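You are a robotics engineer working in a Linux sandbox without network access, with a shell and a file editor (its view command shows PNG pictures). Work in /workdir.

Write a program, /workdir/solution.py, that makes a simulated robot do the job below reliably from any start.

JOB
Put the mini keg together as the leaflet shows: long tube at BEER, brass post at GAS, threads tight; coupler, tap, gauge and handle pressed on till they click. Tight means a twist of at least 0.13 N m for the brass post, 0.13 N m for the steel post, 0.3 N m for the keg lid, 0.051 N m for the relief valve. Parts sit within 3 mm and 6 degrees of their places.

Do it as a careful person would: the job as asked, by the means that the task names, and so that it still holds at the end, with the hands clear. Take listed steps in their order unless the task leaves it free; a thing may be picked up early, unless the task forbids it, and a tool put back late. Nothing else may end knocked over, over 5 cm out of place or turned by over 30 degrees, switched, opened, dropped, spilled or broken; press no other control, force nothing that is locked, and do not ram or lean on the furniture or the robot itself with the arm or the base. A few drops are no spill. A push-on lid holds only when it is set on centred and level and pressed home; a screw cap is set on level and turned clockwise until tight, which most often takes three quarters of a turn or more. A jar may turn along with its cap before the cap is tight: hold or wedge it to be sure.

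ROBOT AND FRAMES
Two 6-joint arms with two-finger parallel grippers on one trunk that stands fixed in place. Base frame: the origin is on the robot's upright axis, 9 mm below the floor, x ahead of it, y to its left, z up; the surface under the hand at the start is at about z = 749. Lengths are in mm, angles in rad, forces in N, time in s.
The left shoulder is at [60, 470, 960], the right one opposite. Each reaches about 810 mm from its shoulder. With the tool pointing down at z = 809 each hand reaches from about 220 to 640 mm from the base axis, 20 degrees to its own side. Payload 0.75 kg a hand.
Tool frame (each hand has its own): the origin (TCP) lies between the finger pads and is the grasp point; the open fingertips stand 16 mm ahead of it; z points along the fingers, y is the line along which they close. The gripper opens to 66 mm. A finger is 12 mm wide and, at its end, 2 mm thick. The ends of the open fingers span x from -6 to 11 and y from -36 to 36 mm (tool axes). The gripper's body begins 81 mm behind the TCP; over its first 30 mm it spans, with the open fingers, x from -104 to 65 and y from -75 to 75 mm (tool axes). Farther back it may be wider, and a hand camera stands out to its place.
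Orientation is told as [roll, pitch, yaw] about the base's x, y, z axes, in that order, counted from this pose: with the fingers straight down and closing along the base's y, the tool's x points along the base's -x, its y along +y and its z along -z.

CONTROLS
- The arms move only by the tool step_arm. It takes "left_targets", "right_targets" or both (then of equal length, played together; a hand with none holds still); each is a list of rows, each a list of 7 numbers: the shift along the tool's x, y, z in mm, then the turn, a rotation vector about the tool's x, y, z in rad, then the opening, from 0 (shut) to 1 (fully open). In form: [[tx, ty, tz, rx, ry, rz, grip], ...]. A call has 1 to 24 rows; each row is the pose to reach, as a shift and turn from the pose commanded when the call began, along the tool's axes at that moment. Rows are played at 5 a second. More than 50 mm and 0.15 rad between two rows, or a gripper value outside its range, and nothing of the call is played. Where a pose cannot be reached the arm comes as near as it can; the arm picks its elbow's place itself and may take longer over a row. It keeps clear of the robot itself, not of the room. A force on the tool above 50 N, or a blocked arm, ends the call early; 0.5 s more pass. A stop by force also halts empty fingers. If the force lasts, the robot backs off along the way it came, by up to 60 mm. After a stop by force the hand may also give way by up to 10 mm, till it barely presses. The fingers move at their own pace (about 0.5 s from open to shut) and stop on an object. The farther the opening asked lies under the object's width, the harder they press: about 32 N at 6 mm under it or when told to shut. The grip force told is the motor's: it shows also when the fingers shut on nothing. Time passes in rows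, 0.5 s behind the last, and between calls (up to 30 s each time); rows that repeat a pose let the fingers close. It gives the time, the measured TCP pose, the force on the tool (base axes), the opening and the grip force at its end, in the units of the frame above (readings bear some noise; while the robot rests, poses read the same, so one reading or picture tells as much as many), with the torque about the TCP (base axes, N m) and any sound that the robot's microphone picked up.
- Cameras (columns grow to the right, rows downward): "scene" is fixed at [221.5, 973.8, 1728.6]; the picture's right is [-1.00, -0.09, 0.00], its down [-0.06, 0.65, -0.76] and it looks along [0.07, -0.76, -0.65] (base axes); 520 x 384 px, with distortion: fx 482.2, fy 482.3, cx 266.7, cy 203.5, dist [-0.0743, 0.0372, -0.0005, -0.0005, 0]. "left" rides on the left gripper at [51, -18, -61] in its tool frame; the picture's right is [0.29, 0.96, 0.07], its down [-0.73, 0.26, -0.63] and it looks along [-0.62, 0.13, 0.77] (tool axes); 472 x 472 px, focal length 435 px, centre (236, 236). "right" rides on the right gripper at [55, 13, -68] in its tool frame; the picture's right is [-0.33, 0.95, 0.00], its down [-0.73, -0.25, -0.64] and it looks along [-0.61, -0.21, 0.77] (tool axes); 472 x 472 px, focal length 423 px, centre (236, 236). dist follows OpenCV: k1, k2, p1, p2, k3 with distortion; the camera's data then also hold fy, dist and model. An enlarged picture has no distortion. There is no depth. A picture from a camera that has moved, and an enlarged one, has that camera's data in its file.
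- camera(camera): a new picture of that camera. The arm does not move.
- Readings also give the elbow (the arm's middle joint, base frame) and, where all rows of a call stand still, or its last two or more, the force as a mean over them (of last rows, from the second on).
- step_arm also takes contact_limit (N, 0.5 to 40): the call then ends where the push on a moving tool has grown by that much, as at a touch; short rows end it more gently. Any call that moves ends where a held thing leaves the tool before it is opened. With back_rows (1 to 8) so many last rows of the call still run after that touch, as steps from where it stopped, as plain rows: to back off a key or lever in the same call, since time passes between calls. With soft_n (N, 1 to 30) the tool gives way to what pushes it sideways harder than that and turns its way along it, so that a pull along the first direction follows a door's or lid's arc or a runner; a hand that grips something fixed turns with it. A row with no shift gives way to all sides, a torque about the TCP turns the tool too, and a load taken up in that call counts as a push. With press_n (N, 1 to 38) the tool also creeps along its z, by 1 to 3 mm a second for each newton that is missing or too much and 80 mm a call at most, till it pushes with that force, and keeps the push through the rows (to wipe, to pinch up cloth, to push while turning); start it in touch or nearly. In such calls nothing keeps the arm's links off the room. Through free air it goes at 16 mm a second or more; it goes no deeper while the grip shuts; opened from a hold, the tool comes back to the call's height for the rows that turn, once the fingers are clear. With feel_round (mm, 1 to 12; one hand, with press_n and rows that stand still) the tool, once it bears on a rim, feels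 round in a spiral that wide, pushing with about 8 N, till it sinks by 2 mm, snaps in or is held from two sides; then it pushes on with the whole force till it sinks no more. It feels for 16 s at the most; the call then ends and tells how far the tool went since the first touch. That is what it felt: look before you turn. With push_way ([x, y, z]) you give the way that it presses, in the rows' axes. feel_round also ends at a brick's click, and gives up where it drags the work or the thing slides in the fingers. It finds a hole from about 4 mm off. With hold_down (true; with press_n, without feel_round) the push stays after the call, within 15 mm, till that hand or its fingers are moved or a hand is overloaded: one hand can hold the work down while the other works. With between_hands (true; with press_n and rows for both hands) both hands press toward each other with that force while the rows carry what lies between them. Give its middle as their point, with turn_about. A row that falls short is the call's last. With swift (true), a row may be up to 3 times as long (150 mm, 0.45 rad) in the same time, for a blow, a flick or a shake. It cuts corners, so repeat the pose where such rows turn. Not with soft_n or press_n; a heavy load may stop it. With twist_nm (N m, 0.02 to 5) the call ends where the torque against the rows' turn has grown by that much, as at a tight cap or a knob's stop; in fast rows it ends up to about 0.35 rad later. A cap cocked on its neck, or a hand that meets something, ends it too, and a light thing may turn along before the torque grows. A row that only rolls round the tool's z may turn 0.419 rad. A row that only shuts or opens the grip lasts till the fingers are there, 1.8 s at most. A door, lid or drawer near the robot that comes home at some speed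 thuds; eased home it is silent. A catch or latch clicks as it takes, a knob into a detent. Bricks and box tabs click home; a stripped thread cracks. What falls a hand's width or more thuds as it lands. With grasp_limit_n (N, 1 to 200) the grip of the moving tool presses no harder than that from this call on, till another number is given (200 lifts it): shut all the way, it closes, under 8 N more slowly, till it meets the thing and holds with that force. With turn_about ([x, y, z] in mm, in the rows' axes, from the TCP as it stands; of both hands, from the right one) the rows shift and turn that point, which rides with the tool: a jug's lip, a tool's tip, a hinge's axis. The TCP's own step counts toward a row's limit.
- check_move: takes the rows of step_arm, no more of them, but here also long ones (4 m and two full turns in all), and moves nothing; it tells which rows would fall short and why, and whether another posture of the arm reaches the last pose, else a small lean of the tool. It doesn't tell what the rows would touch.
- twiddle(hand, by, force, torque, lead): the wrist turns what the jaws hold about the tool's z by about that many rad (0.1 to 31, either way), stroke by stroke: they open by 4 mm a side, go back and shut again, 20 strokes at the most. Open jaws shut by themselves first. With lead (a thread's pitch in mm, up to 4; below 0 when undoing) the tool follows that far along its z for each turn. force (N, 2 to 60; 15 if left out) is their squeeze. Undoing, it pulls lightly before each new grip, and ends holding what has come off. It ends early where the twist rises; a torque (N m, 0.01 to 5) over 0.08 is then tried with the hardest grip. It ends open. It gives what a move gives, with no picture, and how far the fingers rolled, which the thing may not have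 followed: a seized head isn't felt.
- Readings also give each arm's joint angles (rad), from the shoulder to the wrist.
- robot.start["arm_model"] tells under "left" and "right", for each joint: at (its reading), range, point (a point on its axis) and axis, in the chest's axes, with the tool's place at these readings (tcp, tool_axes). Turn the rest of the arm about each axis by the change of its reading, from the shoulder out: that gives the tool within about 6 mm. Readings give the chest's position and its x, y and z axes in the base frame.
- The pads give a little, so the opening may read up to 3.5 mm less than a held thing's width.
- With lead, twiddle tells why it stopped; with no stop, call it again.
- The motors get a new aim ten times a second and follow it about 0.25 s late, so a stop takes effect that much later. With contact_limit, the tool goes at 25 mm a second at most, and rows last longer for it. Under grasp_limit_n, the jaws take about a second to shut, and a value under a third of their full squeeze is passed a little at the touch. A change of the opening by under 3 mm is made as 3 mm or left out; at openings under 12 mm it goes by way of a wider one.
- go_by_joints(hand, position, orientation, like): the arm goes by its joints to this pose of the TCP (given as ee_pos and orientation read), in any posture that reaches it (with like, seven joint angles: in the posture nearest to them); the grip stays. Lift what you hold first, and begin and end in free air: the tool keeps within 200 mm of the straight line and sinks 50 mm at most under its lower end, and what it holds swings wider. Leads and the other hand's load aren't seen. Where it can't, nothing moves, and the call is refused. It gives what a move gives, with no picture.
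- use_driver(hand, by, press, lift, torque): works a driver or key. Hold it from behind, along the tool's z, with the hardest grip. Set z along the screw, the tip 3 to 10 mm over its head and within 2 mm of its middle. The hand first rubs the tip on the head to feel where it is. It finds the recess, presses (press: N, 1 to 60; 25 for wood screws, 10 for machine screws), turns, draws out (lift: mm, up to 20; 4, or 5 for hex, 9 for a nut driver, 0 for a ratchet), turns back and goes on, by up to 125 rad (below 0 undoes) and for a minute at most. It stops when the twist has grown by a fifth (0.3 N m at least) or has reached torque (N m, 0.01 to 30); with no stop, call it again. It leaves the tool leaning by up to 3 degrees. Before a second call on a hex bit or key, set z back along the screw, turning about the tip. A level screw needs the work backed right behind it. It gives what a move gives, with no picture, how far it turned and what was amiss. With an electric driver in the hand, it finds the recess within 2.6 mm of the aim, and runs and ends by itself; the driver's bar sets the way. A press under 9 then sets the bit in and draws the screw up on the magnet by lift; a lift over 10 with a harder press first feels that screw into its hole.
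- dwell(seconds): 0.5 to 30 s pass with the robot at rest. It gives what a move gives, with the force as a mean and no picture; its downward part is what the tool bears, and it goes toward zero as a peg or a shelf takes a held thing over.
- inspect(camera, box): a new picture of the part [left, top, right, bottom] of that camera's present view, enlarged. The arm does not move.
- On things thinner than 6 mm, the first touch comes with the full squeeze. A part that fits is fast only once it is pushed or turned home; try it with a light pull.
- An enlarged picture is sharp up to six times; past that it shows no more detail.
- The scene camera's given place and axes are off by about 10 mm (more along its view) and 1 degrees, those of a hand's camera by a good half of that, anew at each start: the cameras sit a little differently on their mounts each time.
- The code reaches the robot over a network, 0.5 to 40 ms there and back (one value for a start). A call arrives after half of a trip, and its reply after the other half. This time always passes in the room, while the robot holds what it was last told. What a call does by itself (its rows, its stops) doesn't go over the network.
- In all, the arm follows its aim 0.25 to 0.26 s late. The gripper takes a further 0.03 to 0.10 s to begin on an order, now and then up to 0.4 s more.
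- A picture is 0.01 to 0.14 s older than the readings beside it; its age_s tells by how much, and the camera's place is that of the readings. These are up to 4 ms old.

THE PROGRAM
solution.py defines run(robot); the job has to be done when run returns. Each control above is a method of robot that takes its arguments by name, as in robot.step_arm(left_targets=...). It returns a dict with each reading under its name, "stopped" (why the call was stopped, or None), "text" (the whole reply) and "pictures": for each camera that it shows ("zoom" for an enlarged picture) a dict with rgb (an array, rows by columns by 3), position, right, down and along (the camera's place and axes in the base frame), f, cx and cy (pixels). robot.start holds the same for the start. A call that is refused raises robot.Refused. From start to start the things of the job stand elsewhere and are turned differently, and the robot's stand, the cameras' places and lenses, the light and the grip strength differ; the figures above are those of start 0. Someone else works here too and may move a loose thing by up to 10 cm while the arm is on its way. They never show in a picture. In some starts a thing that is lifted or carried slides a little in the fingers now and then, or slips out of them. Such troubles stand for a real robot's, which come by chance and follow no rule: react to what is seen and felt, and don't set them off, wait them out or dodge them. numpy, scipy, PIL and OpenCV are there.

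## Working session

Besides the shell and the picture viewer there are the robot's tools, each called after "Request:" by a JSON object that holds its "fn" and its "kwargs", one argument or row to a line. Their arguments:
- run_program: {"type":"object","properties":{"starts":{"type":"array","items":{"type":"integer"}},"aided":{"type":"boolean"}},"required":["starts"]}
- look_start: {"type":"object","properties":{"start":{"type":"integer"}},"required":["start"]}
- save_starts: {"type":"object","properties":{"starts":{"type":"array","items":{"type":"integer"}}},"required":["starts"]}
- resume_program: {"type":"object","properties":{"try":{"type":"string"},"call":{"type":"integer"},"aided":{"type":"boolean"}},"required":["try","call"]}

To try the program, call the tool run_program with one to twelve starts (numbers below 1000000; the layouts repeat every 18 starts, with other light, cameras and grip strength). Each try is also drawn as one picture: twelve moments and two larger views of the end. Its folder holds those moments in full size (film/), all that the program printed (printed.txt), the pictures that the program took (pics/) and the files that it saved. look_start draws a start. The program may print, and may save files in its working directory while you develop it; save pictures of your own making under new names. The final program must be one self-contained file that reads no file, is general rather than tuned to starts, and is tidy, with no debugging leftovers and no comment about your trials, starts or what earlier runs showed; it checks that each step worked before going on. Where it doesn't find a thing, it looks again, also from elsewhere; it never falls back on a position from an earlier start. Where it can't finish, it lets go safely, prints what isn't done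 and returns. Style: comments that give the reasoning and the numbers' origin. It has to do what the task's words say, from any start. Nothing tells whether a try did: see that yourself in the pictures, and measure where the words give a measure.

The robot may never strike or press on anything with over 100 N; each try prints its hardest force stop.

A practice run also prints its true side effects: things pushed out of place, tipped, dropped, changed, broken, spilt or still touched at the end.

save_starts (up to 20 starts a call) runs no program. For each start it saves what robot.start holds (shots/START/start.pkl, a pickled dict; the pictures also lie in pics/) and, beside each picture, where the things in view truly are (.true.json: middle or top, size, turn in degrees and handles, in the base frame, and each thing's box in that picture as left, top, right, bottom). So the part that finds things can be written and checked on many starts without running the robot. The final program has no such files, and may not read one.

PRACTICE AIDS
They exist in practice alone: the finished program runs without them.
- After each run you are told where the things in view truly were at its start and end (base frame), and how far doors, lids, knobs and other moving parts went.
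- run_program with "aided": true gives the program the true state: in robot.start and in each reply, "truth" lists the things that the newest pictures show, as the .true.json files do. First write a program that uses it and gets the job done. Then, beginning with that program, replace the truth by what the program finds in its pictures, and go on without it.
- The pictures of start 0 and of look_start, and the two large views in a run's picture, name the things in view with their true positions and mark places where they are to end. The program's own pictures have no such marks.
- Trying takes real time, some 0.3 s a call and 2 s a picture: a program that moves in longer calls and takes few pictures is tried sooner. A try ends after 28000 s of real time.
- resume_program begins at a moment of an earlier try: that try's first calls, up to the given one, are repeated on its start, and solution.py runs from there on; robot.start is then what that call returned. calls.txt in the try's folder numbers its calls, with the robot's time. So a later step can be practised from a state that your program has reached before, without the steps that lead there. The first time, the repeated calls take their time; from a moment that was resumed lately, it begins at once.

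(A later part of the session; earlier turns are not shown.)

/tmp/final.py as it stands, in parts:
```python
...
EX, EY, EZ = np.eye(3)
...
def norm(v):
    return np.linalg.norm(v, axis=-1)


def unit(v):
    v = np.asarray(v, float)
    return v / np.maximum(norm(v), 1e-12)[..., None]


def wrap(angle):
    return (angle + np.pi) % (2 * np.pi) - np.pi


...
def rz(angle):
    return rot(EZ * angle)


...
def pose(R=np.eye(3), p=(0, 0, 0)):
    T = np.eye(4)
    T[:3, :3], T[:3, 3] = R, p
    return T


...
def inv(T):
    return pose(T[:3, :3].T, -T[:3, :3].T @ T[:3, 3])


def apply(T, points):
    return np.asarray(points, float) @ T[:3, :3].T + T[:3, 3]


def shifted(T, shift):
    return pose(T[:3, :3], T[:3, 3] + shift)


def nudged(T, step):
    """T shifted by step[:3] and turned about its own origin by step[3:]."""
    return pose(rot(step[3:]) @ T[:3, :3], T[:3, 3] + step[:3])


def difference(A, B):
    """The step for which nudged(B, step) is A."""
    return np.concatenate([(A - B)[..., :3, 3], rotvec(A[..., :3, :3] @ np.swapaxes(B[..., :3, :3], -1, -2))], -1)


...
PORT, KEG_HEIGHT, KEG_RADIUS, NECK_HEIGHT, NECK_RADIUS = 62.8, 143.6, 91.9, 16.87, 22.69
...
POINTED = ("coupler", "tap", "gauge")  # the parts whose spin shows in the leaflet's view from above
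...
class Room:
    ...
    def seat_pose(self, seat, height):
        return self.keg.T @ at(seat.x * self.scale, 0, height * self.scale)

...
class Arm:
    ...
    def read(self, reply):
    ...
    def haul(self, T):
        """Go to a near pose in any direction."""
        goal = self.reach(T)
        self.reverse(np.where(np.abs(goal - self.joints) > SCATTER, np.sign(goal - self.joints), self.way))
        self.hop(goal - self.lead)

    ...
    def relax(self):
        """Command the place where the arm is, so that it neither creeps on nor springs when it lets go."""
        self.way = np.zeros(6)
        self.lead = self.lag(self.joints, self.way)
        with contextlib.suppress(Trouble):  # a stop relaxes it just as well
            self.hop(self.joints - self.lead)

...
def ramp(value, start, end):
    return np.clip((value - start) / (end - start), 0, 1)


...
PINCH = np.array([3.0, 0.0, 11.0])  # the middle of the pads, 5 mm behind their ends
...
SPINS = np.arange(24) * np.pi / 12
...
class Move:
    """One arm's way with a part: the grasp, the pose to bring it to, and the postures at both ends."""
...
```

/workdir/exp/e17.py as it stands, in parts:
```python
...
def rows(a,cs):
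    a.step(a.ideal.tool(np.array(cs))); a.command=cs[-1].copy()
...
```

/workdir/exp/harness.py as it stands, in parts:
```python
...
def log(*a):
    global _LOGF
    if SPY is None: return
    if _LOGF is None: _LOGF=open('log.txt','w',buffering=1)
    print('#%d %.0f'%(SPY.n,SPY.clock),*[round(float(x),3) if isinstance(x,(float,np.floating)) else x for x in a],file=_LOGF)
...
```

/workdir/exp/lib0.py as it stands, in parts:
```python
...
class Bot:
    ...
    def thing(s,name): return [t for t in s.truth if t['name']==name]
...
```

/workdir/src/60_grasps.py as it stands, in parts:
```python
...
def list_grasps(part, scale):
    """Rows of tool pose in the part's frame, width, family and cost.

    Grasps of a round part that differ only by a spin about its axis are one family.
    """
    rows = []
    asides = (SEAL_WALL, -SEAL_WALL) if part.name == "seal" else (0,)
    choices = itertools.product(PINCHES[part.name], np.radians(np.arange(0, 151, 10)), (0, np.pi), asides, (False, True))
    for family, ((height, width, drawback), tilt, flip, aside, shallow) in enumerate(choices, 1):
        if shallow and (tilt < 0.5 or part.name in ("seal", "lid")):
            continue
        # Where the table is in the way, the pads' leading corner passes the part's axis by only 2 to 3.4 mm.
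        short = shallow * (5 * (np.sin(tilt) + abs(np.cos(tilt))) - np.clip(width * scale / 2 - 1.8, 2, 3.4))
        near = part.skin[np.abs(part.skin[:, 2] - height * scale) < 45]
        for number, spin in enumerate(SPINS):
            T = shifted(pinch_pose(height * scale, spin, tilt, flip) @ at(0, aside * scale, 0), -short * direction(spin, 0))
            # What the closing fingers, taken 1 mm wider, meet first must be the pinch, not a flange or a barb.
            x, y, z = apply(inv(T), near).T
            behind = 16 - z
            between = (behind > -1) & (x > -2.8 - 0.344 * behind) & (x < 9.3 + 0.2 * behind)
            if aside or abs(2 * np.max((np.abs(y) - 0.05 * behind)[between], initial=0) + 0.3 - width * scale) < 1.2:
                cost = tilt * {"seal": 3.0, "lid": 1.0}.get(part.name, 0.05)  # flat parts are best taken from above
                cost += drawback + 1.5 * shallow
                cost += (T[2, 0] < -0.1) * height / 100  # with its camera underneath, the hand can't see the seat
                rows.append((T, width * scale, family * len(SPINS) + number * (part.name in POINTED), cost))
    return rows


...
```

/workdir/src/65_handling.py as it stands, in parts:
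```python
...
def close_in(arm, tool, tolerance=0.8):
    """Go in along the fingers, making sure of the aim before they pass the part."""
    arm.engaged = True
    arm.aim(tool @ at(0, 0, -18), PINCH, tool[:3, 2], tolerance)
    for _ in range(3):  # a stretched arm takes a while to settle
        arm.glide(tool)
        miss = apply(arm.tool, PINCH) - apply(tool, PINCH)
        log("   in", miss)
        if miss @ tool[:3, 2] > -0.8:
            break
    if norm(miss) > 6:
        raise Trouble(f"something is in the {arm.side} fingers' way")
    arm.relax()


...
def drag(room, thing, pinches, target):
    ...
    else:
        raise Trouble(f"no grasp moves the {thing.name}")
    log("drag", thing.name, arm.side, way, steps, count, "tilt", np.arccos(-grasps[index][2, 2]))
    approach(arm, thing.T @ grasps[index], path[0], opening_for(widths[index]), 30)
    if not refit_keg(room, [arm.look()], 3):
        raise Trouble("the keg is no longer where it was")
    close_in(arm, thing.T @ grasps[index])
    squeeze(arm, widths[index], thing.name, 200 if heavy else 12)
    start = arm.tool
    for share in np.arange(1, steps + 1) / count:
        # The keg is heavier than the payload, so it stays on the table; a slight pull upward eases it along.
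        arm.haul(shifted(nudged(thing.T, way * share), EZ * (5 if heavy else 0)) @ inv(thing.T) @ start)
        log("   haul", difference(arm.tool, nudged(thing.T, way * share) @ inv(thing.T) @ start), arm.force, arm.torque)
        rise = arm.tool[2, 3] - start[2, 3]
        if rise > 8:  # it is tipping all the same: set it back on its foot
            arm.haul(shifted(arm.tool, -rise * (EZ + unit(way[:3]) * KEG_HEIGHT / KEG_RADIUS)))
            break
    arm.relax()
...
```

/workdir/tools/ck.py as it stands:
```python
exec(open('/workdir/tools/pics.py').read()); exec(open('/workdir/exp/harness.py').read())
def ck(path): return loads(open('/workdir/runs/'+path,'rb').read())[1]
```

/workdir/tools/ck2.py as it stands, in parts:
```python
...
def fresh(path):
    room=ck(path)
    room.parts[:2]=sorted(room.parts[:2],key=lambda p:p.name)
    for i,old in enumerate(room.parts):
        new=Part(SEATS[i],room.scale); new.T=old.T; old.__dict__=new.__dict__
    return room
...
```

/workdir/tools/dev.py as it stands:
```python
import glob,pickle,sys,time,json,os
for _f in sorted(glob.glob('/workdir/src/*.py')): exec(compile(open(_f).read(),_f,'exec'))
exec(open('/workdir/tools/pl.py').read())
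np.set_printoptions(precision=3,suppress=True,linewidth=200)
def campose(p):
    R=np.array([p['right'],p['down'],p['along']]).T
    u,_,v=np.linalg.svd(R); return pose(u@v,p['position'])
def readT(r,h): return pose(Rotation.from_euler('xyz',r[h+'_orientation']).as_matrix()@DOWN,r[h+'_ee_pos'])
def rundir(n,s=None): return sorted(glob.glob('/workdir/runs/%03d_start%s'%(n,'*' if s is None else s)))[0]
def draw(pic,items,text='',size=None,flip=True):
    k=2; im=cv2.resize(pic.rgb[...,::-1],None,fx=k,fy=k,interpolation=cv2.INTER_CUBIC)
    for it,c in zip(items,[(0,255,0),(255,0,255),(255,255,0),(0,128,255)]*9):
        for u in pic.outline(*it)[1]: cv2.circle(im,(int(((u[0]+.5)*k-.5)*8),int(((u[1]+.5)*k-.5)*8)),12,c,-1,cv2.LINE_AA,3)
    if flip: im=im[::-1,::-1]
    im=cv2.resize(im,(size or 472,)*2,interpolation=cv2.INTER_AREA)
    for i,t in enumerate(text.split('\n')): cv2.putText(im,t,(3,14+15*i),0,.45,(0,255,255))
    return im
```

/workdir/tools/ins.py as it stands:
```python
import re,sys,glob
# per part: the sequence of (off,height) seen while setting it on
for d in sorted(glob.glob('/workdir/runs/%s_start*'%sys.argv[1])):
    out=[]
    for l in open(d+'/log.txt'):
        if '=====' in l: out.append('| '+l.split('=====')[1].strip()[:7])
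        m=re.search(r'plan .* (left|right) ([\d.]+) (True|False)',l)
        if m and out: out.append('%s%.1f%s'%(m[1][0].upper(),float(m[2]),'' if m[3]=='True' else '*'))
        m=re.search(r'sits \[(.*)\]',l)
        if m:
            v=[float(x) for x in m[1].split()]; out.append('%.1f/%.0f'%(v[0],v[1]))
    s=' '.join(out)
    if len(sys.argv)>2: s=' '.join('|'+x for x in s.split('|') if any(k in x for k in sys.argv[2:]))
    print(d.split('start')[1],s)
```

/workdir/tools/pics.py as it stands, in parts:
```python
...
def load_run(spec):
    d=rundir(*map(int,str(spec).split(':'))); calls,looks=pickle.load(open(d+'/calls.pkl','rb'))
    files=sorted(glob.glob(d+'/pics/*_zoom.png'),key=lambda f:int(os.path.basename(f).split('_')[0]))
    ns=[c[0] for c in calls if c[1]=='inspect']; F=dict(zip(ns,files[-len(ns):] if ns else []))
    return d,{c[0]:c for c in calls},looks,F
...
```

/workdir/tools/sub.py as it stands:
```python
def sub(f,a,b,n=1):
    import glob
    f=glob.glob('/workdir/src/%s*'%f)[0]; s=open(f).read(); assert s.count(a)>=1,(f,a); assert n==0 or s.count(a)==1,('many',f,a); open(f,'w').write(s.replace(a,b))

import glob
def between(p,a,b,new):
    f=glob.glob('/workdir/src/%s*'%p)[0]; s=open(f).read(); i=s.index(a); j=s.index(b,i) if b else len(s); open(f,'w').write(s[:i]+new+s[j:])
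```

View /tmp/m.png

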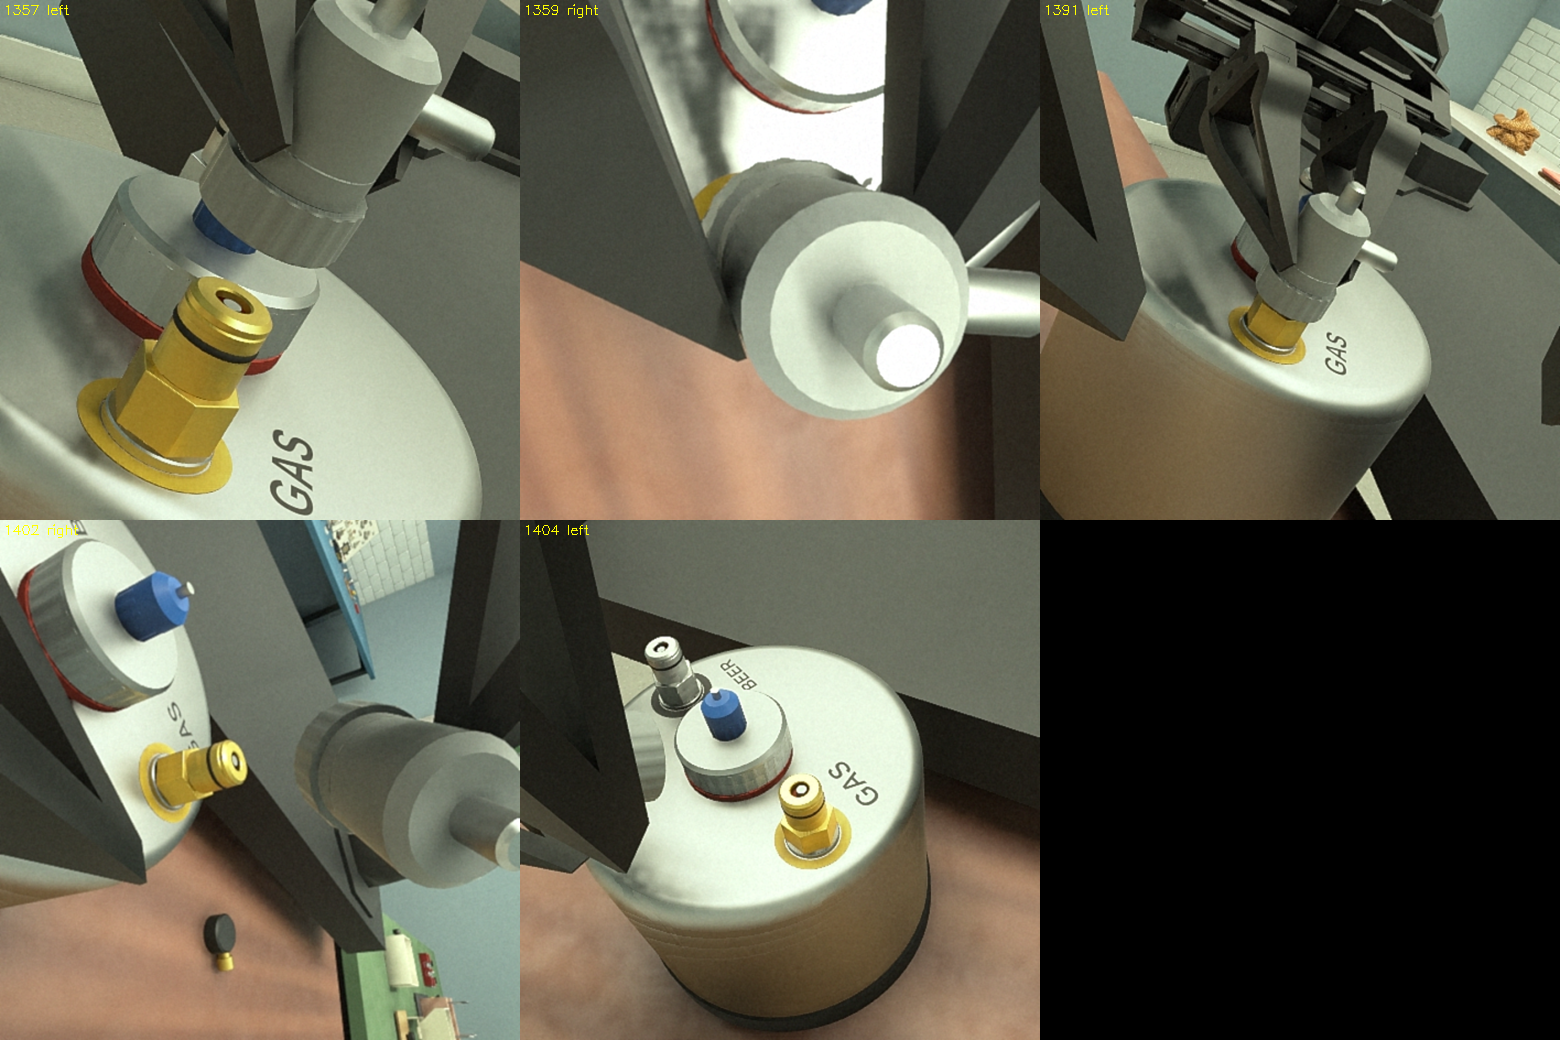

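```bash
cd /workdir && cat > tools/slide.py <<'E'
import sys,glob,re,os,numpy as np
for run in sys.argv[1:]:
  for d in sorted(glob.glob('/workdir/runs/%s_start*'%run)):
    out=[];first=False
    for l in open(d+'/log.txt'):
        if ' plan ' in l: tilt=float(re.search(r'tilt ([\d.]+)',l)[1]); 
        if ' relook ' in l: first=True
        if ' squeeze ' in l and first: name=re.search(r'squeeze (\D+)',l)[1].strip()
        if 'left the tool' in l and '>>' in l: out.append('%s(%.1f) LOST'%(name,tilt)); first=False
        if ' in hand ' in l:
            v=np.array(re.search(r'\[(.*?)\]',l)[1].split(),float)
            if first and (abs(v[2])>2 or np.linalg.norm(v[3:])>0.15 or np.linalg.norm(v[:2])>(8 if 'long' in name else 3.5)) or not first and np.linalg.norm(v[:3])>3: out.append('%s%s(%.1f) xy%.0f z%.0f r%.2f'%('' if first else '+',name,tilt,np.linalg.norm(v[:2]),v[2],np.linalg.norm(v[3:])))
            first=False
    print(d[-11:],' | '.join(out)[:420])
E
python3 tools/slide.py 044 047
```

```text
044_start37 seal(0.0) xy3 z-4 r0.22
044_start38 seal(0.0) xy5 z0 r0.14 | coupler(1.6) LOST | handle(1.2) LOST
044_start39 +long tube(1.2) xy4 z-2 r0.03 | +long tube(1.2) xy2 z-3 r0.02 | +long tube(1.2) xy2 z-2 r0.01 | +long tube(1.2) xy3 z-2 r0.02 | +long tube(1.2) xy5 z1 r0.03 | +long tube(1.2) xy6 z3 r0.04 | +long tube(1.2) xy3 z-2 r0.02 | +long tube(1.2) xy3 z-2 r0.02 | +long tube(1.2) xy4 z1 r0.03 | +long tube(1.2) xy6 z2 r0.04 | +long tube(1.2) xy3 z-1 r0.02 | +long tube(1.2) xy3 z-2 r0.02 | +long tube(1.2) xy4 z-2 r0.03 | +long tu
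044_start40 +long tube(1.4) xy1 z3 r0.01 | seal(0.0) xy2 z-4 r0.22
044_start41 seal(0.2) xy4 z-3 r0.25 | coupler(1.6) LOST
044_start42 seal(0.0) xy2 z-4 r0.23
044_start43 steel post(1.2) LOST | seal(0.2) xy4 z-11 r0.29 | seal(0.2) LOST | +seal(0.4) xy6 z11 r0.42
044_start44 seal(0.0) xy3 z-4 r0.23
044_start45 seal(0.0) xy2 z-4 r0.21
044_start46 
044_start47 brass post(1.6) LOST | seal(0.0) LOST
044_start48 seal(0.0) xy4 z-4 r0.23
047_start49 
047_start50 seal(0.0) xy5 z-1 r0.17
047_start51 +long tube(1.2) xy2 z-3 r0.01 | seal(0.3) xy2 z-5 r0.23 | lid(0.2) LOST | gauge(1.0) xy4 z-2 r0.12
047_start52 +long tube(1.4) xy3 z-0 r0.03 | seal(0.0) xy2 z-5 r0.21
047_start53 +long tube(0.9) xy3 z-2 r0.02 | +long tube(0.9) xy3 z2 r0.02 | seal(0.0) xy2 z-3 r0.13 | lid(0.2) LOST | lid(0.3) LOST | lid(0.2) LOST | tap(1.4) LOST
047_start54 brass post(1.6) LOST
047_start55 poppet(0.9) xy1 z-2 r0.01 | seal(0.0) xy2 z-5 r0.20
047_start56 seal(0.0) xy5 z-3 r0.22 | lid(0.5) LOST | coupler(1.6) xy1 z-1 r0.26
047_start57 tap(1.9) LOST | brass post(0.5) xy0 z-2 r0.02 | seal(0.2) xy3 z-6 r0.24 | coupler(1.2) xy2 z-3 r0.11 | gauge(1.7) xy12 z-1 r0.13
047_start58 seal(0.0) xy6 z-1 r0.19
047_start59 seal(0.3) xy2 z-5 r0.22
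047_start60 seal(0.0) xy2 z-5 r0.22
```

```bash
cd /workdir && python3 - <<'E'
exec(open('/workdir/tools/ck2.py').read())
for run,side,ns in (('047:53','left',(974,1075,1176)),('047:53','right',(1641,)),('047:51','left',(949,)),('047:56','left',(966,)),('047:54','left',(488,)),('047:57','right',(231,))):
    d,C,looks,F=load_run(run)
    for n in ns:
        print(run,n,' | '.join('%.1fs w%.1f F%.0f z%.0f'%(C[k][3]['clock'],C[k][3][side+'_grip_width'],C[k][3][side+'_grasp_force'],C[k][3][side+'_ee_pos'][2]) for k in range(n-2,n+1) if side+'_ee_pos' in C[k][3]), len(C[n][2][side+'_targets']))
print(C[231][3]['text'][:400])
E
grep -h "squeeze lid" -B3 runs/047_start53/log.txt | cut -c1-120 | head -20;  tools/L 047 53 876 890 | cut -c1-150
```

```text
047:53 974 1488.8s w55.4 F32 z754 | 1490.5s w55.4 F32 z796 | 1494.2s w0.0 F26 z1067 24
047:53 1075 1653.1s w55.4 F32 z754 | 1654.8s w55.4 F32 z796 | 1656.7s w0.0 F25 z907 18
047:53 1176 1823.2s w55.4 F32 z754 | 1824.9s w55.7 F0 z798 | 1826.3s w0.0 F23 z810 24
047:53 1641 2474.6s w29.4 F32 z761 | 2476.3s w29.4 F32 z805 | 2478.4s w0.0 F25 z903 24
047:51 949 1407.4s w58.8 F33 z754 | 1409.1s w58.8 F33 z798 | 1412.2s w0.0 F26 z962 16
047:56 966 1567.2s w54.3 F33 z748 | 1568.9s w54.3 F33 z792 | 1571.1s w0.0 F25 z880 24
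047:54 488 759.2s w32.0 F0 z769 | 760.4s w17.2 F33 z769 | 762.3s w0.0 F26 z805 6
047:57 231 482.2s w32.4 F33 z776 | 484.0s w32.4 F32 z820 | 486.0s w0.0 F24 z893 19
clock: 486.0
left_ee_pos: [326.2, 432.0, 1098.0]
left_orientation: [-0.007, -0.398, -0.154]
left_contact_force: [-2.2, 0.0, -1.7]
left_torque: [0.02, -0.14, 0.01]
left_grip_width: 66.0
left_grasp_force: 0.0
left_joint angles: [0.129, -0.552, 0.0, 2.005, 0.017, 1.292, -0.026]
left_elbow: [-46.1, 484.1, 1247.0]
right_ee_pos: [353.4, -137.0, 892.8]
right_orientation: [-0.031, 0.156, 1.215]
right_cont
#967 1484 relook 0.469 279.083 [ 0.038  0.239 -0.686 -0.014  0.007 -0.   ]
#969 1486    aim [-0.232  0.557  0.147]
#970 1487    in [-1.192  1.224  0.173]
#972 1489 squeeze lid 55.4 57.044 [ 0.101 -0.099  0.1  ]
--
#1068 1649 relook 0.538 255.553 [ 0.027 -0.087 -0.303 -0.008  0.001 -0.001]
#1070 1650    aim [-0.186 -0.293  0.853]
#1071 1651    in [0.023 0.29  0.527]
#1073 1653 squeeze lid 55.4 57.044 [ 0.001 -0.197 -0.001]
--
#1169 1819 relook 0.583 279.328 [ 0.534  0.342 -0.585 -0.017  0.006 -0.004]
#1171 1820    aim [0.73  0.092 0.872]
#1172 1821    in [0.027 0.411 0.621]
#1174 1823 squeeze lid 55.4 57.044 [-0.398  0.206  0.003]
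--
#1270 1996    aim [0.122 0.457 1.031]
#1271 1997    in [0.096 0.275 0.996]
#1272 1998    in [0.116 0.263 0.195]
#1274 2000 squeeze lid 55.4 57.044 [-0.202  0.103  0.   ]
--
#876 TRUTH seal [([300.0, -27.0, 883.0], 11.0, 0, [880.0, 885.0])]
#876 TRUTH keg [([299.0, -27.0, 816.0], -70.0, 0, [734.0, 898.0])]
#877 CHECKPOINT p6 877
#877 ===== lid
#877 stand [300. -20. 880.82] 0.0 0.17 0.18 []
#883 examine lid 0.48 [0.79 0.48 0.99] [-0.07 0.55 0.48] [0.02 0.01 1.]
#883 plan lid left 3.62 True tilt 0.52 57.04 [301.03 -23.20 890.57] 1.0
#885 relook 0.00 226.34 [-0.08 -0.04 0.01 -0. 0. -0.]
#885 TROUBLE the lid is no longer where it was 
#888 keg 0.82 265.97 [-0.01 -0.00 -0.]
#888 stand [300. -20. 880.82] 0.0 0.17 0.18 []
```

```bash
cd /workdir; tools/L 047 49 1380 1545 | grep  "sits\|plan\|TROUB\|on seat" | cut -c1-110 | head -30; tools/L 047 49 1400 1440 | grep  "aim\|lower\|in hand" | cut -c1-110 | head -24;  tools/L 047 50 200 470 | grep "stand\|drag\|TROUB\|plan" | cut -c1-150
```

```text
#1384 sits [0.28 73.37 0.00 -2.87]
#1400 sits [0.81 75.99 0.00 -2.88]
#1416 sits [0.85 75.73 0.00 -2.87]
#1431 sits [0.29 78.87 0.00 -2.88]
#1437 sits [0.35 73.54 0.00 -2.88]
#1453 sits [0.70 75.16 0.01 -2.88]
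#1469 sits [2.42 74.91 0.00 -2.87]
#1479 sits [0.26 73.19 0.00 -2.87]
#1495 sits [0.56 75.10 0.01 -2.87]
#1511 sits [0.98 74.09 0.00 -2.87]
#1511 TROUBLE the handle does not go on 
#1515 plan handle right 0.60 True tilt 1.58 19.2 [342.17 -86.23 944.07] 1.0
#1523 sits [2.15 88.03 0.00 -2.88]
#1529 sits [0.07 73.71 0.00 -2.87]
#1538 sits [0.30 60.34 0.01 -2.88]
#1400 in hand 0.73 212.88 0.79 [0.14 -0.28 -0.46 -0.00 0.00 0.] [63.12 0.76 75.99]
#1401 lower [-0.03 -0.29 10.46] 11.14 [0.8 0.3 2.]
#1402 lower [0.25 0.02 8.62] 5.46 [-1.6 -1.1 4.8]
#1404 lower [-0.32 0.26 9.29] 9.92 [-3.9 -1.9 1.1]
#1405 lower [-0.16 0.01 8.19] 4.29 [-4. -3.2 5.5]
#1407 lower [0.67 -0.24 8.66] 9.68 [-5.3 -2.8 1.]
#1408 lower [0.92 0.23 8.72] 3.66 [1.9 -1.2 5.2]
#1410 lower [-0.10 -0.48 11.15] 10.53 [-3.4 -1.3 0.4]
#1411 lower [0.23 0.19 8.55] 5.53 [-5.1 -3. 3.7]
#1416 in hand 0.79 212.37 0.78 [-0.06 0.09 0.35 -0.00 -0. -0.] [62.85 -0.82 75.73]
#1417 lower [0.78 0.57 11.71] 10.88 [-2.1 -1.7 1.2]
#1418 lower [0.58 0.49 9.01] 5.88 [-3.2 -1.1 2.6]
#1420 lower [0.92 0.00 14.00] 12.20 [-2. -0.8 1.]
#1421 lower [-0.62 -0.22 8.29] 7.20 [0.7 0.8 2.7]
#1423 lower [-1.51 -0.41 9.18] 9.70 [-0.9 0. 0.7]
#1424 lower [-1.33 -0.27 7.42] 4.18 [-7.8 -6.1 4.]
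#1426 lower [1.32 0.59 10.62] 9.39 [-1.2 -1.9 1.4]
#1431 in hand 0.75 204.15 0.81 [0.00 -0.11 0.14 -0.00 -0.00 -0.] [62.66 0.31 78.87]
#1433 aim [-0.10 0.33 0.44]
#1437 in hand 0.80 217.23 0.76 [0.00 -0.00 0.13 0. -0. -0.] [62.47 -0.13 73.54]
#1438 lower [0.13 0.43 9.23] 8.66 [0.8 0.9 1.9]
#1439 lower [0.25 0.80 9.24] 3.66 [-1.3 -0.3 5.3]
#215 stand [360. -40. 894.76] -0.52 3.30 inf []
#215 drag keg left [-97.91 -22.35 0. 0. 0. -0.52] 7 7 tilt 0.52
#234 stand [360. -40. 894.76] -0.26 3.03 inf []
#234 drag keg right [-78.62 -7.4 0. 0. 0. -0.26] 6 6 tilt 0.34
#254 stand [360. -40. 894.76] 0.0 2.76 inf []
#254 drag keg right [-54.65 12.72 0. 0. 0. 0.] 4 4 tilt 0.17
#271 stand [360. -40. 894.76] 0.0 2.71 inf []
#271 drag keg right [-47.4 14.17 0. 0. 0. 0.] 4 4 tilt 0.17
#289 stand [360. -40. 894.76] 0.0 2.69 inf []
#289 drag keg right [-43.60 17.63 0. 0. 0. 0.] 4 4 tilt 0.17
#307 stand [360. -40. 894.76] 0.0 2.66 inf []
#307 drag keg right [-38.69 18.59 0. 0. 0. 0.] 3 3 tilt 0.17
#323 stand [360. -40. 894.76] 0.0 2.57 4.82 []
#323 drag keg right [-25.13 15.06 0. 0. 0. 0.] 2 2 tilt 0.17
#338 stand [360. -40. 894.76] 0.0 2.56 inf []
#338 drag keg right [-22.79 17.02 0. 0. 0. 0.] 2 2 tilt 0.17
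#353 stand [360. -40. 894.76] 0.0 2.51 4.03 []
#353 drag keg right [-12.69 15.62 0. 0. 0. 0.] 2 2 tilt 0.17
#368 stand [360. -40. 894.76] 0.0 2.51 3.98 []
#368 drag keg right [-11.39 15.99 0. 0. 0. 0.] 2 2 tilt 0.17
#383 stand [360. -40. 894.76] 0.0 2.51 3.93 []
#383 drag keg right [-9.83 16.46 0. 0. 0. 0.] 2 2 tilt 0.17
#402 stand [360. -40. 894.76] 0.0 2.50 3.78 []
#402 drag keg right [-8.12 15.69 0. 0. 0. 0.] 2 2 tilt 0.17
#417 stand [360. -40. 894.76] 0.0 2.49 3.63 []
#417 drag keg right [-6.48 14.89 0. 0. 0. 0.] 2 2 tilt 0.17
#432 TROUBLE the keg does not come within reach 
#434 stand [360. -40. 894.76] 0.0 2.48 3.47 []
#436 stand [360. -40. 894.76] 0.0 2.48 3.47 []
#442 plan long tube left 1.53 True tilt 1.39 8.61 [352.81 16.00 782.29] 1.0
```

```bash
cd /workdir; tools/L 047 50 215 305 | grep "haul\|squeeze\|drag" | cut -c1-130; python3 - <<'E'
exec(open('/workdir/tools/ck2.py').read())
import re,glob
# progress of each keg drag
for d in sorted(glob.glob('runs/047_start*')):
    w=[re.search(r'\[(.*?)\] (\d+) (\d+)',l).groups() for l in open(d+'/log.txt') if 'drag keg' in l]
    print(d[-2:],' '.join('%.0f/%.1f(%s/%s)'%(norm(np.array(a.split(),float)[:2]),float(a.split()[5]),b,c) for a,b,c in w))
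E
```

```text
#215 drag keg left [-97.91 -22.35 0. 0. 0. -0.52] 7 7 tilt 0.52
#223 squeeze keg 49.9 51.57 [-0.52 -0.40 -0.11]
#224 haul [4.54 0.55 2.30 0. -0.00 -0.00] [11.3 -11.9 -4.] [-0.29 -0.53 -0.05]
#225 haul [7.85 2.96 5.95 0.00 -0.02 -0.00] [12.7 -10. -1.8] [-0.07 -0.55 -0.04]
#226 haul [10.94 4.08 8.79 0.00 -0.03 -0.00] [13.4 -10.9 -1.6] [-0.14 -0.85 -0.16]
#234 drag keg right [-78.62 -7.4 0. 0. 0. -0.26] 6 6 tilt 0.34
#242 squeeze keg 51.7 51.57 [0.5 -0.19 -0.10]
#243 haul [10.30 -5.03 2.04 0.00 -0.01 -0.00] [14.1 8.4 -3.1] [0.06 -0.57 0.08]
#244 haul [15.33 -8.44 4.40 -0.00 -0.03 0.00] [14.8 6.1 -3.7] [-0.01 -0.79 0.11]
#245 haul [16.96 -9.58 5.07 -0.00 -0.02 -0.01] [15.8 4.9 -2.6] [-0.07 -0.74 -0.08]
#246 haul [17.89 -10.54 6.64 -0.00 -0.03 -0.00] [14.9 4.1 -2.4] [-0.21 -0.79 0.02]
#247 haul [20.45 -10.72 11.89 0.00 -0.04 -0.00] [15.3 2.5 -1.] [-0.24 -0.95 0.02]
#254 drag keg right [-54.65 12.72 0. 0. 0. 0.] 4 4 tilt 0.17
#261 squeeze keg 51.7 51.57 [0. 0. 0.]
#262 haul [10.61 -5.11 1.90 -0.00 -0.01 -0.01] [13.6 8.3 -2.] [-0.06 -0.43 0.02]
#263 haul [16.03 -7.54 5.65 -0.00 -0.03 0.00] [15.2 6.9 -2.3] [-0.15 -0.84 0.16]
#264 haul [20.57 -9.89 9.65 -0.00 -0.04 -0.00] [16.1 5.8 0.3] [-0.24 -0.98 0.11]
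#271 drag keg right [-47.4 14.17 0. 0. 0. 0.] 4 4 tilt 0.17
#278 squeeze keg 51.7 51.57 [-0.29 0.09 0.00]
#279 haul [9.09 -5.47 1.30 -0.00 -0.00 -0.01] [13.7 8. -3.3] [0.03 -0.35 -0.03]
#280 haul [15.20 -7.95 4.18 -0.00 -0.02 -0.] [15. 6.4 -2.7] [-0.12 -0.61 0.11]
#281 haul [20.01 -10.65 7.46 -0.00 -0.04 -0.01] [16.5 4.5 -1.6] [-0.25 -0.85 0.08]
#282 haul [23.50 -11.95 11.74 0.00 -0.04 -0.02] [17.1 3.3 0.4] [-0.27 -0.97 0.]
#289 drag keg right [-43.60 17.63 0. 0. 0. 0.] 4 4 tilt 0.17
#296 squeeze keg 51.7 51.57 [-0.69 0.09 0.01]
#297 haul [8.94 -6.44 1.02 -0.01 -0.00 -0.01] [13. 7.2 -2.8] [0.1 -0.18 -0.15]
#298 haul [16. -9.58 3.01 -0.01 -0.02 -0.01] [15.8 5. -2.9] [-0.21 -0.69 0.05]
#299 haul [20.05 -11.94 5.20 -0.01 -0.02 -0.01] [15.2 3.8 -1.8] [-0.29 -0.88 -0.04]
#300 haul [23.11 -12.82 9.58 -0.00 -0.04 -0.02] [17.3 2.2 1.2] [-0.35 -0.95 -0.02]
49 168/0.0(12/12)
50 115/-0.5(8/8) 100/-0.5(7/7) 79/-0.3(6/6) 56/0.0(4/4) 49/0.0(4/4) 47/0.0(4/4) 43/0.0(3/3) 29/0.0(2/2) 28/0.0(2/2) 20/0.0(2/2) 20/0.0(2/2) 19/0.0(2/2) 18/0.0(2/2) 16/0.0(2/2)
51 185/0.0(13/13)
52 170/0.0(12/12)
53 191/0.0(13/13)
54 148/-0.8(10/10)
55 86/-1.3(7/7)
56 123/0.5(9/9)
57 197/-0.5(14/14)
58 237/0.0(16/16)
59 54/1.3(7/7)
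60 108/0.0(8/8)
```

```bash
cd /workdir && python3 tools/pics.py 047:49 4 380 1382 1384 1435 1437 1493 1495 1527 1529 -o; python3 tools/ins.py 047 | tail -16 | cut -c1-220
```

```text
8
49 | long tu L1.8 2.4/28 0.5/14 0.7/-102 | short t L1.8 3.0/31 0.3/14 0.5/-6 | poppet L1.7 1.1/28 0.4/17 0.8/7 | poppet L2.1 0.9/30 0.3/17 1.3/7 | brass p L2.0 1.4/49 0.3/37 0.0/7 | steel p L2.0 1.1/46 0.6/36 0.2/37 0.1/
50 | long tu L1.5 0.1/28 0.5/13 0.4/-100 | short t L4.3 1.2/23 2.9/13 1.3/14 3.9/14 2.7/14 0.8/14 2.2/15 0.6/14 0.5/-5 | poppet L2.1 1.6/31 0.3/16 0.9/7 | poppet L1.7 2.3/29 0.4/16 0.8/7 | brass p L4.9* R1.5 1.5/50 0.7/3
51 | long tu L1.5 4.1/27 1.7/12 1.4/13 0.3/13 0.8/-100 | short t L1.9 1.4/28 0.4/14 0.6/-5 | poppet L1.5 0.2/31 0.5/16 0.1/7 | poppet L1.6 3.3/31 0.2/16 0.5/7 | brass p L2.2 1.6/50 1.2/37 0.1/36 0.1/7 | steel p L1.7 2.2/
52 | long tu L1.5 3.8/27 0.3/14 0.5/-101 | short t L2.4 2.1/28 3.6/14 0.6/14 3.2/-6 | poppet L1.8 4.4/31 3.4/15 0.2/16 0.2/7 | poppet L1.7 1.6/31 0.3/15 0.5/6 | brass p L1.8 L0.8 4.2/51 3.1/37 0.2/37 0.1/7 | steel p L1.9
53 | long tu L1.7 1.4/32 2.8/12 2.4/18 0.6/13 0.8/-100 | short t L1.7 2.2/28 0.4/14 0.6/-6 | poppet L1.6 1.3/30 0.5/16 0.8/6 | poppet L1.9 1.6/30 0.5/16 0.7/7 | brass p L1.4 1.2/50 0.1/37 0.1/6 | steel p L1.7 4.0/51 0.2/
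54 | long tu L1.8 2.3/29 0.8/14 0.5/-99 | short t L3.6 1.4/30 0.7/14 0.3/-5 | poppet L2.2 1.3/33 0.5/16 1.7/7 | poppet L2.1 2.0/32 0.2/16 1.3/7 | brass p L2.0 R4.0 1.2/51 0.7/37 0.5/36 0.1/8 | steel p L3.1 1.7/50 0.5/37 
55 | long tu L2.0 2.7/25 0.5/14 0.5/-100 | short t L3.0 1.7/26 0.2/14 0.6/-6 | poppet R2.1 1.1/29 0.2/16 1.3/7 | poppet R2.5 1.3/30 0.2/16 0.7/7 | brass p L1.9 1.3/50 0.1/36 0.1/6 | steel p L4.6* R1.3 0.3/47 0.1/37 0.1/6
56 | long tu L1.6 4.2/26 0.3/14 0.5/-99 | short t L5.7 0.9/28 0.0/15 0.2/-5 | poppet L1.6 2.4/30 0.4/17 1.0/6 | poppet L1.8 1.2/29 0.3/16 0.6/7 | brass p L2.2 2.6/51 0.2/37 0.1/6 | steel p L5.3* L1.9 1.8/53 1.9/37 0.5/37
57 | long tu L1.5 1.7/26 0.8/14 0.5/-100 | short t L2.2 0.5/25 1.1/15 0.4/14 0.7/-5 | poppet L1.8 3.4/32 0.2/17 0.8/7 | poppet L1.6 0.5/28 0.6/16 0.8/7 | brass p R1.4 0.7/47 0.8/36 0.5/36 0.1/7 | steel p L1.8 0.6/48 0.7/
58 | long tu L1.6 2.2/33 0.5/16 0.5/-101 | short t L1.8 2.1/28 0.7/15 0.4/-6 | poppet L1.8 2.5/29 0.5/18 0.6/7 | poppet L1.9 0.8/31 0.2/18 0.9/7 | brass p L2.5 2.6/50 0.3/37 0.1/6 | steel p L2.2 2.1/50 0.4/37 0.1/6 | sea
59 | long tu L1.6 2.0/26 0.2/14 0.2/-99 | short t L1.4 1.6/27 0.4/13 0.4/-5 | poppet L1.6 2.3/30 0.5/16 0.3/7 | poppet L1.7 2.0/29 0.5/16 1.1/7 | brass p L1.7 0.9/49 0.1/36 0.0/7 | steel p L1.7 1.3/50 0.3/36 0.1/7 | seal
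60 | long tu L1.7 4.9/31 1.8/15 0.7/14 0.6/-101 | short t L2.6 0.4/27 0.3/15 0.7/-6 | poppet L2.0 0.9/33 0.9/17 0.5/16 0.5/7 | poppet L2.2 1.8/27 0.6/18 1.4/7 | brass p L1.8 4.3/50 0.2/38 0.1/6 | steel p R9.9* R2.5 1.9/5
```

View /tmp/m.png

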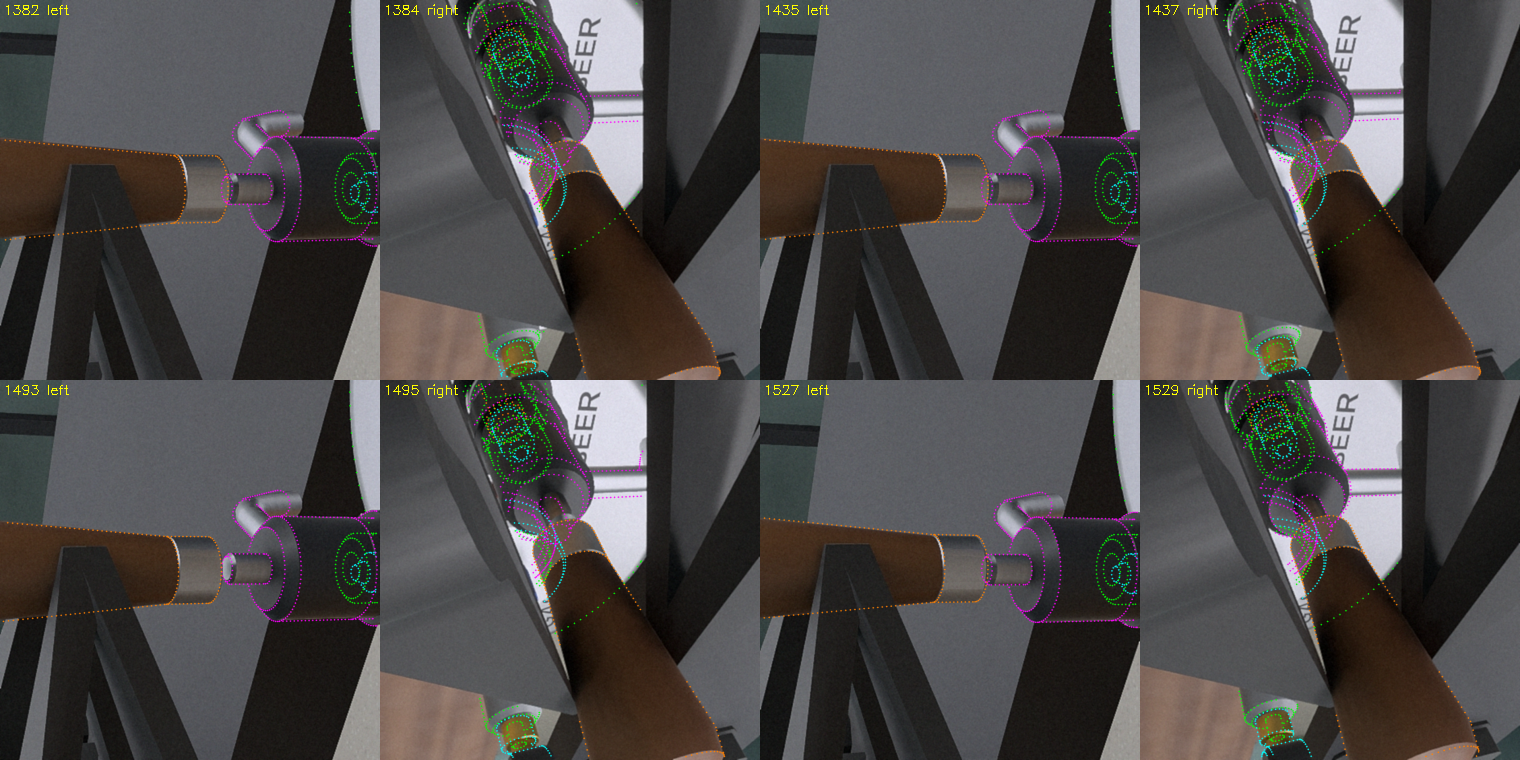

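```bash
cd /workdir && cat tools/bank.py; python3 tools/bank.py 047; ls bank | wc -l; python3 - <<'E'
exec(open('tools/sub.py').read())
between('65','    start = arm.tool\n    for share','    arm.relax()\n    moved','''    start, lean, rise = arm.tool, np.zeros(2), 0.0
    for station in stations[:steps]:
        # The keg is heavier than the payload, so it stays on the table. A pull upward eases it along,
        # and the wrist leans against its tipping.
        tool = station @ inv(thing.T) @ start
        arm.haul(nudged(tool, heavy * np.r_[0, 0, rise + 8, -lean, 0]))
        log("   haul", difference(arm.tool, tool), arm.force, arm.torque)
        miss = difference(arm.tool, tool)
        lean, rise = np.clip(lean + miss[3:5], -0.08, 0.08), np.clip(miss[2], 0, 5)
        if miss[2] > 10:  # it is tipping all the same: set it back on its foot
            arm.haul(shifted(arm.tool, -miss[2] * (EZ + unit(way[:3]) * KEG_HEIGHT / KEG_RADIUS)))
            break
''')
sub('60','''            between = (behind > -1) & (x > -2.8 - 0.344 * behind) & (x < 9.3 + 0.2 * behind)
            if aside or abs(2 * np.max((np.abs(y) - 0.05 * behind)[between], initial=0) + 0.3 - width * scale) < 1.2:
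''','''            beside = np.max([-behind, -1.8 - 0.344 * behind - x, x - 8.3 - 0.2 * behind], axis=0)
            if aside or abs(2 * np.max((np.abs(y) - 0.05 * behind)[beside < 1], initial=0) + 0.3 - width * scale) < 1.2:
''')
sub('60','''                rows.append((T, width''','''                # A finger close under a barb or spout would lift the part when it is drawn back.
                overhang = (np.abs(y) > width * scale / 2 + 4) & (near[:, 2] > height * scale) & (not aside)
                cost += 8 * ramp(np.min(beside[overhang], initial=9), 7, 3)
                rows.append((T, width''')
E
cat tools/plan5.py | head -40
```

```text
#!/usr/bin/env python3
"""bank.py RUN ... : keep ck_cal/ck_found of these runs for BANK='found' builds"""
import sys,glob,pickle,shutil,os,re
for run in sys.argv[1:]:
    for d in glob.glob('/workdir/runs/%s*'%run):
        s=d.split('start')[1]; st=pickle.load(open('/workdir/shots/%s/start.pkl'%s,'rb'))
        for n in('cal','found'):
            if os.path.exists(d+'/ck_%s.pkl'%n): shutil.copy(d+'/ck_%s.pkl'%n,'/workdir/bank/%.0f_%.0f_%s.pkl'%(*st['left_ee_pos'][:2],n))
62
exec(open('/workdir/tools/ck2.py').read())
for s in (20,25,33):
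    room=ck('041_start%d/ck_p5.pkl'%s); out=[]
    log=lambda *a:None
    for part in room.parts[6:]:
        seat=part.seat; turns = wrap(SPINS) if part.name in POINTED else [0]
        over = room.seat_pose(seat, seat.loose)
        try:
            m=Move(room,part,[(over @ pose(rz(turn)), 0.3 * abs(turn) + 0.5 * (abs(turn) > 0.1)) for turn in turns],(seat.entry-seat.loose)*room.scale+18,0.12*(part.name=="seal")); out.append('%s %s%.1f%s'%(part.name,m.arm.side[0],m.cost,'' if m.final else '*'))
        except Trouble: out.append(part.name+' NONE')
        part.T=room.seat_pose(seat,seat.home); room.fitted.append(part)
    print(s,out)
```

```bash
cd /workdir && cat > tools/plan8.py <<'E'
exec(open('/workdir/tools/ck2.py').read())
import sys
for s in range(49,61):
    room=fresh('047_start%d/ck_p8.pkl'%s); out=[]
    log=lambda *a:None
    for part in room.parts[9:12]:
        seat=part.seat; turns = wrap(SPINS) if part.name in POINTED else [0]
        over = room.seat_pose(seat, seat.loose)
        try:
            m=Move(room,part,[(over @ pose(rz(turn)), 0.3 * abs(turn) + 0.5 * (abs(turn) > 0.1)) for turn in turns],(seat.entry-seat.loose)*room.scale+18); out.append('%s %s%.1f%s h%.0f t%.1f y%.2f'%(part.name,m.arm.side[0],m.cost,'' if m.final else '*',apply(m.grasp,PINCH)[2]/room.scale,np.arccos(-m.grasp[2,2]),m.grasp[1,1]))
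        except Trouble: out.append(part.name+' NONE')
        part.T=room.seat_pose(seat,seat.home); room.fitted.append(part)
    print(s,out)
E
time python3 tools/plan8.py; grep -h "plan \(coupler\|tap\|gauge\)" runs/047_start*/log.txt | awk '{printf "%s %.1f %s| ", $4,$6,substr($7,1,1)}'
```

```text
49 ['coupler r3.9 h7 t1.4 y-1.00', 'tap r1.7 h7 t1.0 y-0.97', 'gauge r3.8 h34 t1.2 y0.00']
50 ['coupler r2.8 h7 t1.2 y0.87', 'tap r2.6 h7 t1.2 y0.97', 'gauge r2.6 h34 t1.6 y0.00']
51 ['coupler r3.0 h7 t0.9 y0.97', 'tap r2.8 h7 t1.4 y0.97', 'gauge r4.0 h34 t1.0 y0.00']
52 ['coupler r3.0 h7 t1.0 y0.87', 'tap r3.5 h7 t1.0 y-0.97', 'gauge r2.6 h34 t1.2 y0.00']
53 ['coupler r3.5 h7 t1.0 y0.87', 'tap r1.7 h7 t1.4 y-0.97', 'gauge r10.2* h8 t1.9 y-0.00']
54 ['coupler r2.7 h7 t1.4 y0.87', 'tap r2.0 h7 t1.2 y-0.97', 'gauge r2.4 h34 t1.6 y0.00']
55 ['coupler r2.6 h7 t0.9 y0.97', 'tap r1.9 h7 t1.0 y0.97', 'gauge r2.5 h34 t1.6 y0.00']
56 ['coupler r5.9* h7 t1.6 y0.87', 'tap r2.8 h7 t1.0 y0.97', 'gauge l3.6 h34 t1.9 y0.00']
57 ['coupler r3.0 h7 t1.2 y0.97', 'tap r5.9* h7 t1.6 y0.97', 'gauge r3.3 h34 t1.7 y0.00']
58 ['coupler r2.8 h7 t0.9 y-0.97', 'tap r3.2 h7 t1.6 y-0.87', 'gauge r3.7 h34 t1.6 y0.00']
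59 ['coupler r3.8 h7 t1.2 y0.87', 'tap r2.5 h7 t0.9 y0.97', 'gauge r4.0 h34 t1.6 y0.00']
60 ['coupler r3.2 h7 t1.2 y0.87', 'tap r2.8 h7 t1.4 y0.87', 'gauge r3.5 h34 t0.9 y0.00']
coupler 2.1 T| tap 1.7 T| gauge 3.7 T| coupler 2.8 T| tap 2.6 T| gauge 2.6 T| coupler 3.9 T| coupler 6.3 T| coupler 4.7 T| coupler 2.8 T| tap 2.8 T| gauge 3.8 T| coupler 2.8 T| tap 3.1 T| gauge 2.7 T| coupler 2.8 T| tap 1.7 T| tap 3.3 T| coupler 2.7 T| tap 1.9 T| gauge 2.4 T| coupler 2.5 T| tap 1.9 T| gauge 2.4 T| coupler 5.4 F| coupler 1.9 T| tap 2.7 T| coupler 2.9 T| tap 3.2 T| gauge 3.2 T| coupler 2.0 T| tap 3.0 T| gauge 3.6 T| coupler 2.8 T| coupler 4.6 F| coupler 1.3 T| tap 1.9 T| gauge 4.0 T| coupler 3.1 T| tap 2.6 T| gauge 3.5 T| 
real	2m50.286s
user	4m53.226s
sys	0m6.183s
```

```bash
cd /workdir && for a in "50 1515 1545" "51 222 246" "52 1468 1488" "52 524 540" "59 150 154"; do echo "-- $a"; tools/L 047 $a | grep -v " aim \| lower " | cut -c1-130 | tail -9; done
```

```text
-- 50 1515 1545
#1527 keg 0.74 174.80 [-0.11 0.14 0.00]
#1527 in hand 0.52 326.51 0.82 [-0.24 0.09 0.57 -0. -0.00 -0.00] [63.15 -0.6 17.24]
#1527 sits [0.63 17.24 0.00 1.04]
#1538 keg 0.69 275.36 [-0.09 -0.03 -0.]
#1538 on seat tap 0.54 471.26 0.98 [0.36 17.15 0.00 1.03]
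#1538 drag tap left [-0.29 -0.26 0. 0.00 0.00 -1.03] 6 6 tilt 0.17
#1538 TROUBLE the right arm has no free way 
#1541 keg 0.85 175.12 [-0.06 0.01 -0.]
#1541 stand [350. -10. 894.76] 0.0 1.63 3.61 []
-- 51 222 246
#235 keg 0.81 391.54 [0.01 0.02 -0.]
#235 stand [290. 90. 889.20] 0.0 2.82 inf ['coupler']
#239 examine coupler 0.53 [0.43 0.62 0.79] [0.00 0.06 0.18] [0.95 0.29 -0.06]
#239 plan coupler left 6.32 True tilt 0.69 32.58 [389.44 525.01 751.24] -0.05
#239 TROUBLE the left arm has no free way 
#241 keg 0.81 392.26 [-0.00 0.03 -0.]
#241 stand [290. 90. 889.20] 0.0 2.82 inf ['coupler']
#245 examine coupler 0.54 [0.45 0.63 0.79] [0.07 0.05 -0.14] [0.93 0.34 -0.06]
#245 plan coupler right 4.73 True tilt 1.39 28.53 [249.98 -160.55 751.24] -0.05
-- 52 1468 1488
#1470 keg 0.83 182.73 [-0.03 0.33 -0.00]
#1470 in hand 0.62 262.70 0.83 [-0.01 -0.12 -0.59 -0.00 0.00 0.] [63.03 -0.48 60.13]
#1470 sits [0.50 60.13 0.00 -1.04]
#1481 keg 0.76 257.63 [-0.58 -0.26 -0.00]
#1481 on seat handle 0.62 251.53 0.88 [0.34 60.23 0.00 -1.03]
#1481 push handle left 1.16 0.0 [-1.02 0.53 0.91 -0.06 1.67 -2.13]
#1481 TROUBLE the right arm has no free way 
#1484 keg 0.87 132.17 [-0.21 0.19 0.00]
#1484 stand [290. -20. 885.01] 0.26 0.23 0.26 []
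-- 52 524 540
#534 keg 0.47 216.59 [-1.49 -4.02 -0.01]
#534 keg 0.36 218.07 [-1.96 -5.66 -0.09]
#534 keg 0.36 220.80 [-1.83 -5.25 0.05]
#534 keg 0.33 220.64 [-2.11 -6.21 -0.19]
#534 keg 0.32 221.32 [-2.09 -6.13 -0.34]
#534 keg 0.30 231.05 [-2.02 -5.86 -0.51]
#534 TROUBLE the keg is no longer where it was 
#539 keg 0.85 246.83 [-0.06 0.10 -0.00]
#539 plan brass post left 0.80 True tilt 1.04 17.4 [262.16 -69.48 891.71] 1.0
-- 59 150 154
#151 SPOT [390.9, -205.4, 737.2] 36
#153 >> step_arm None {'left hand out of reach, approached as far as the arm can': "row 8 (row 8: the arm would meet the robot's b
```

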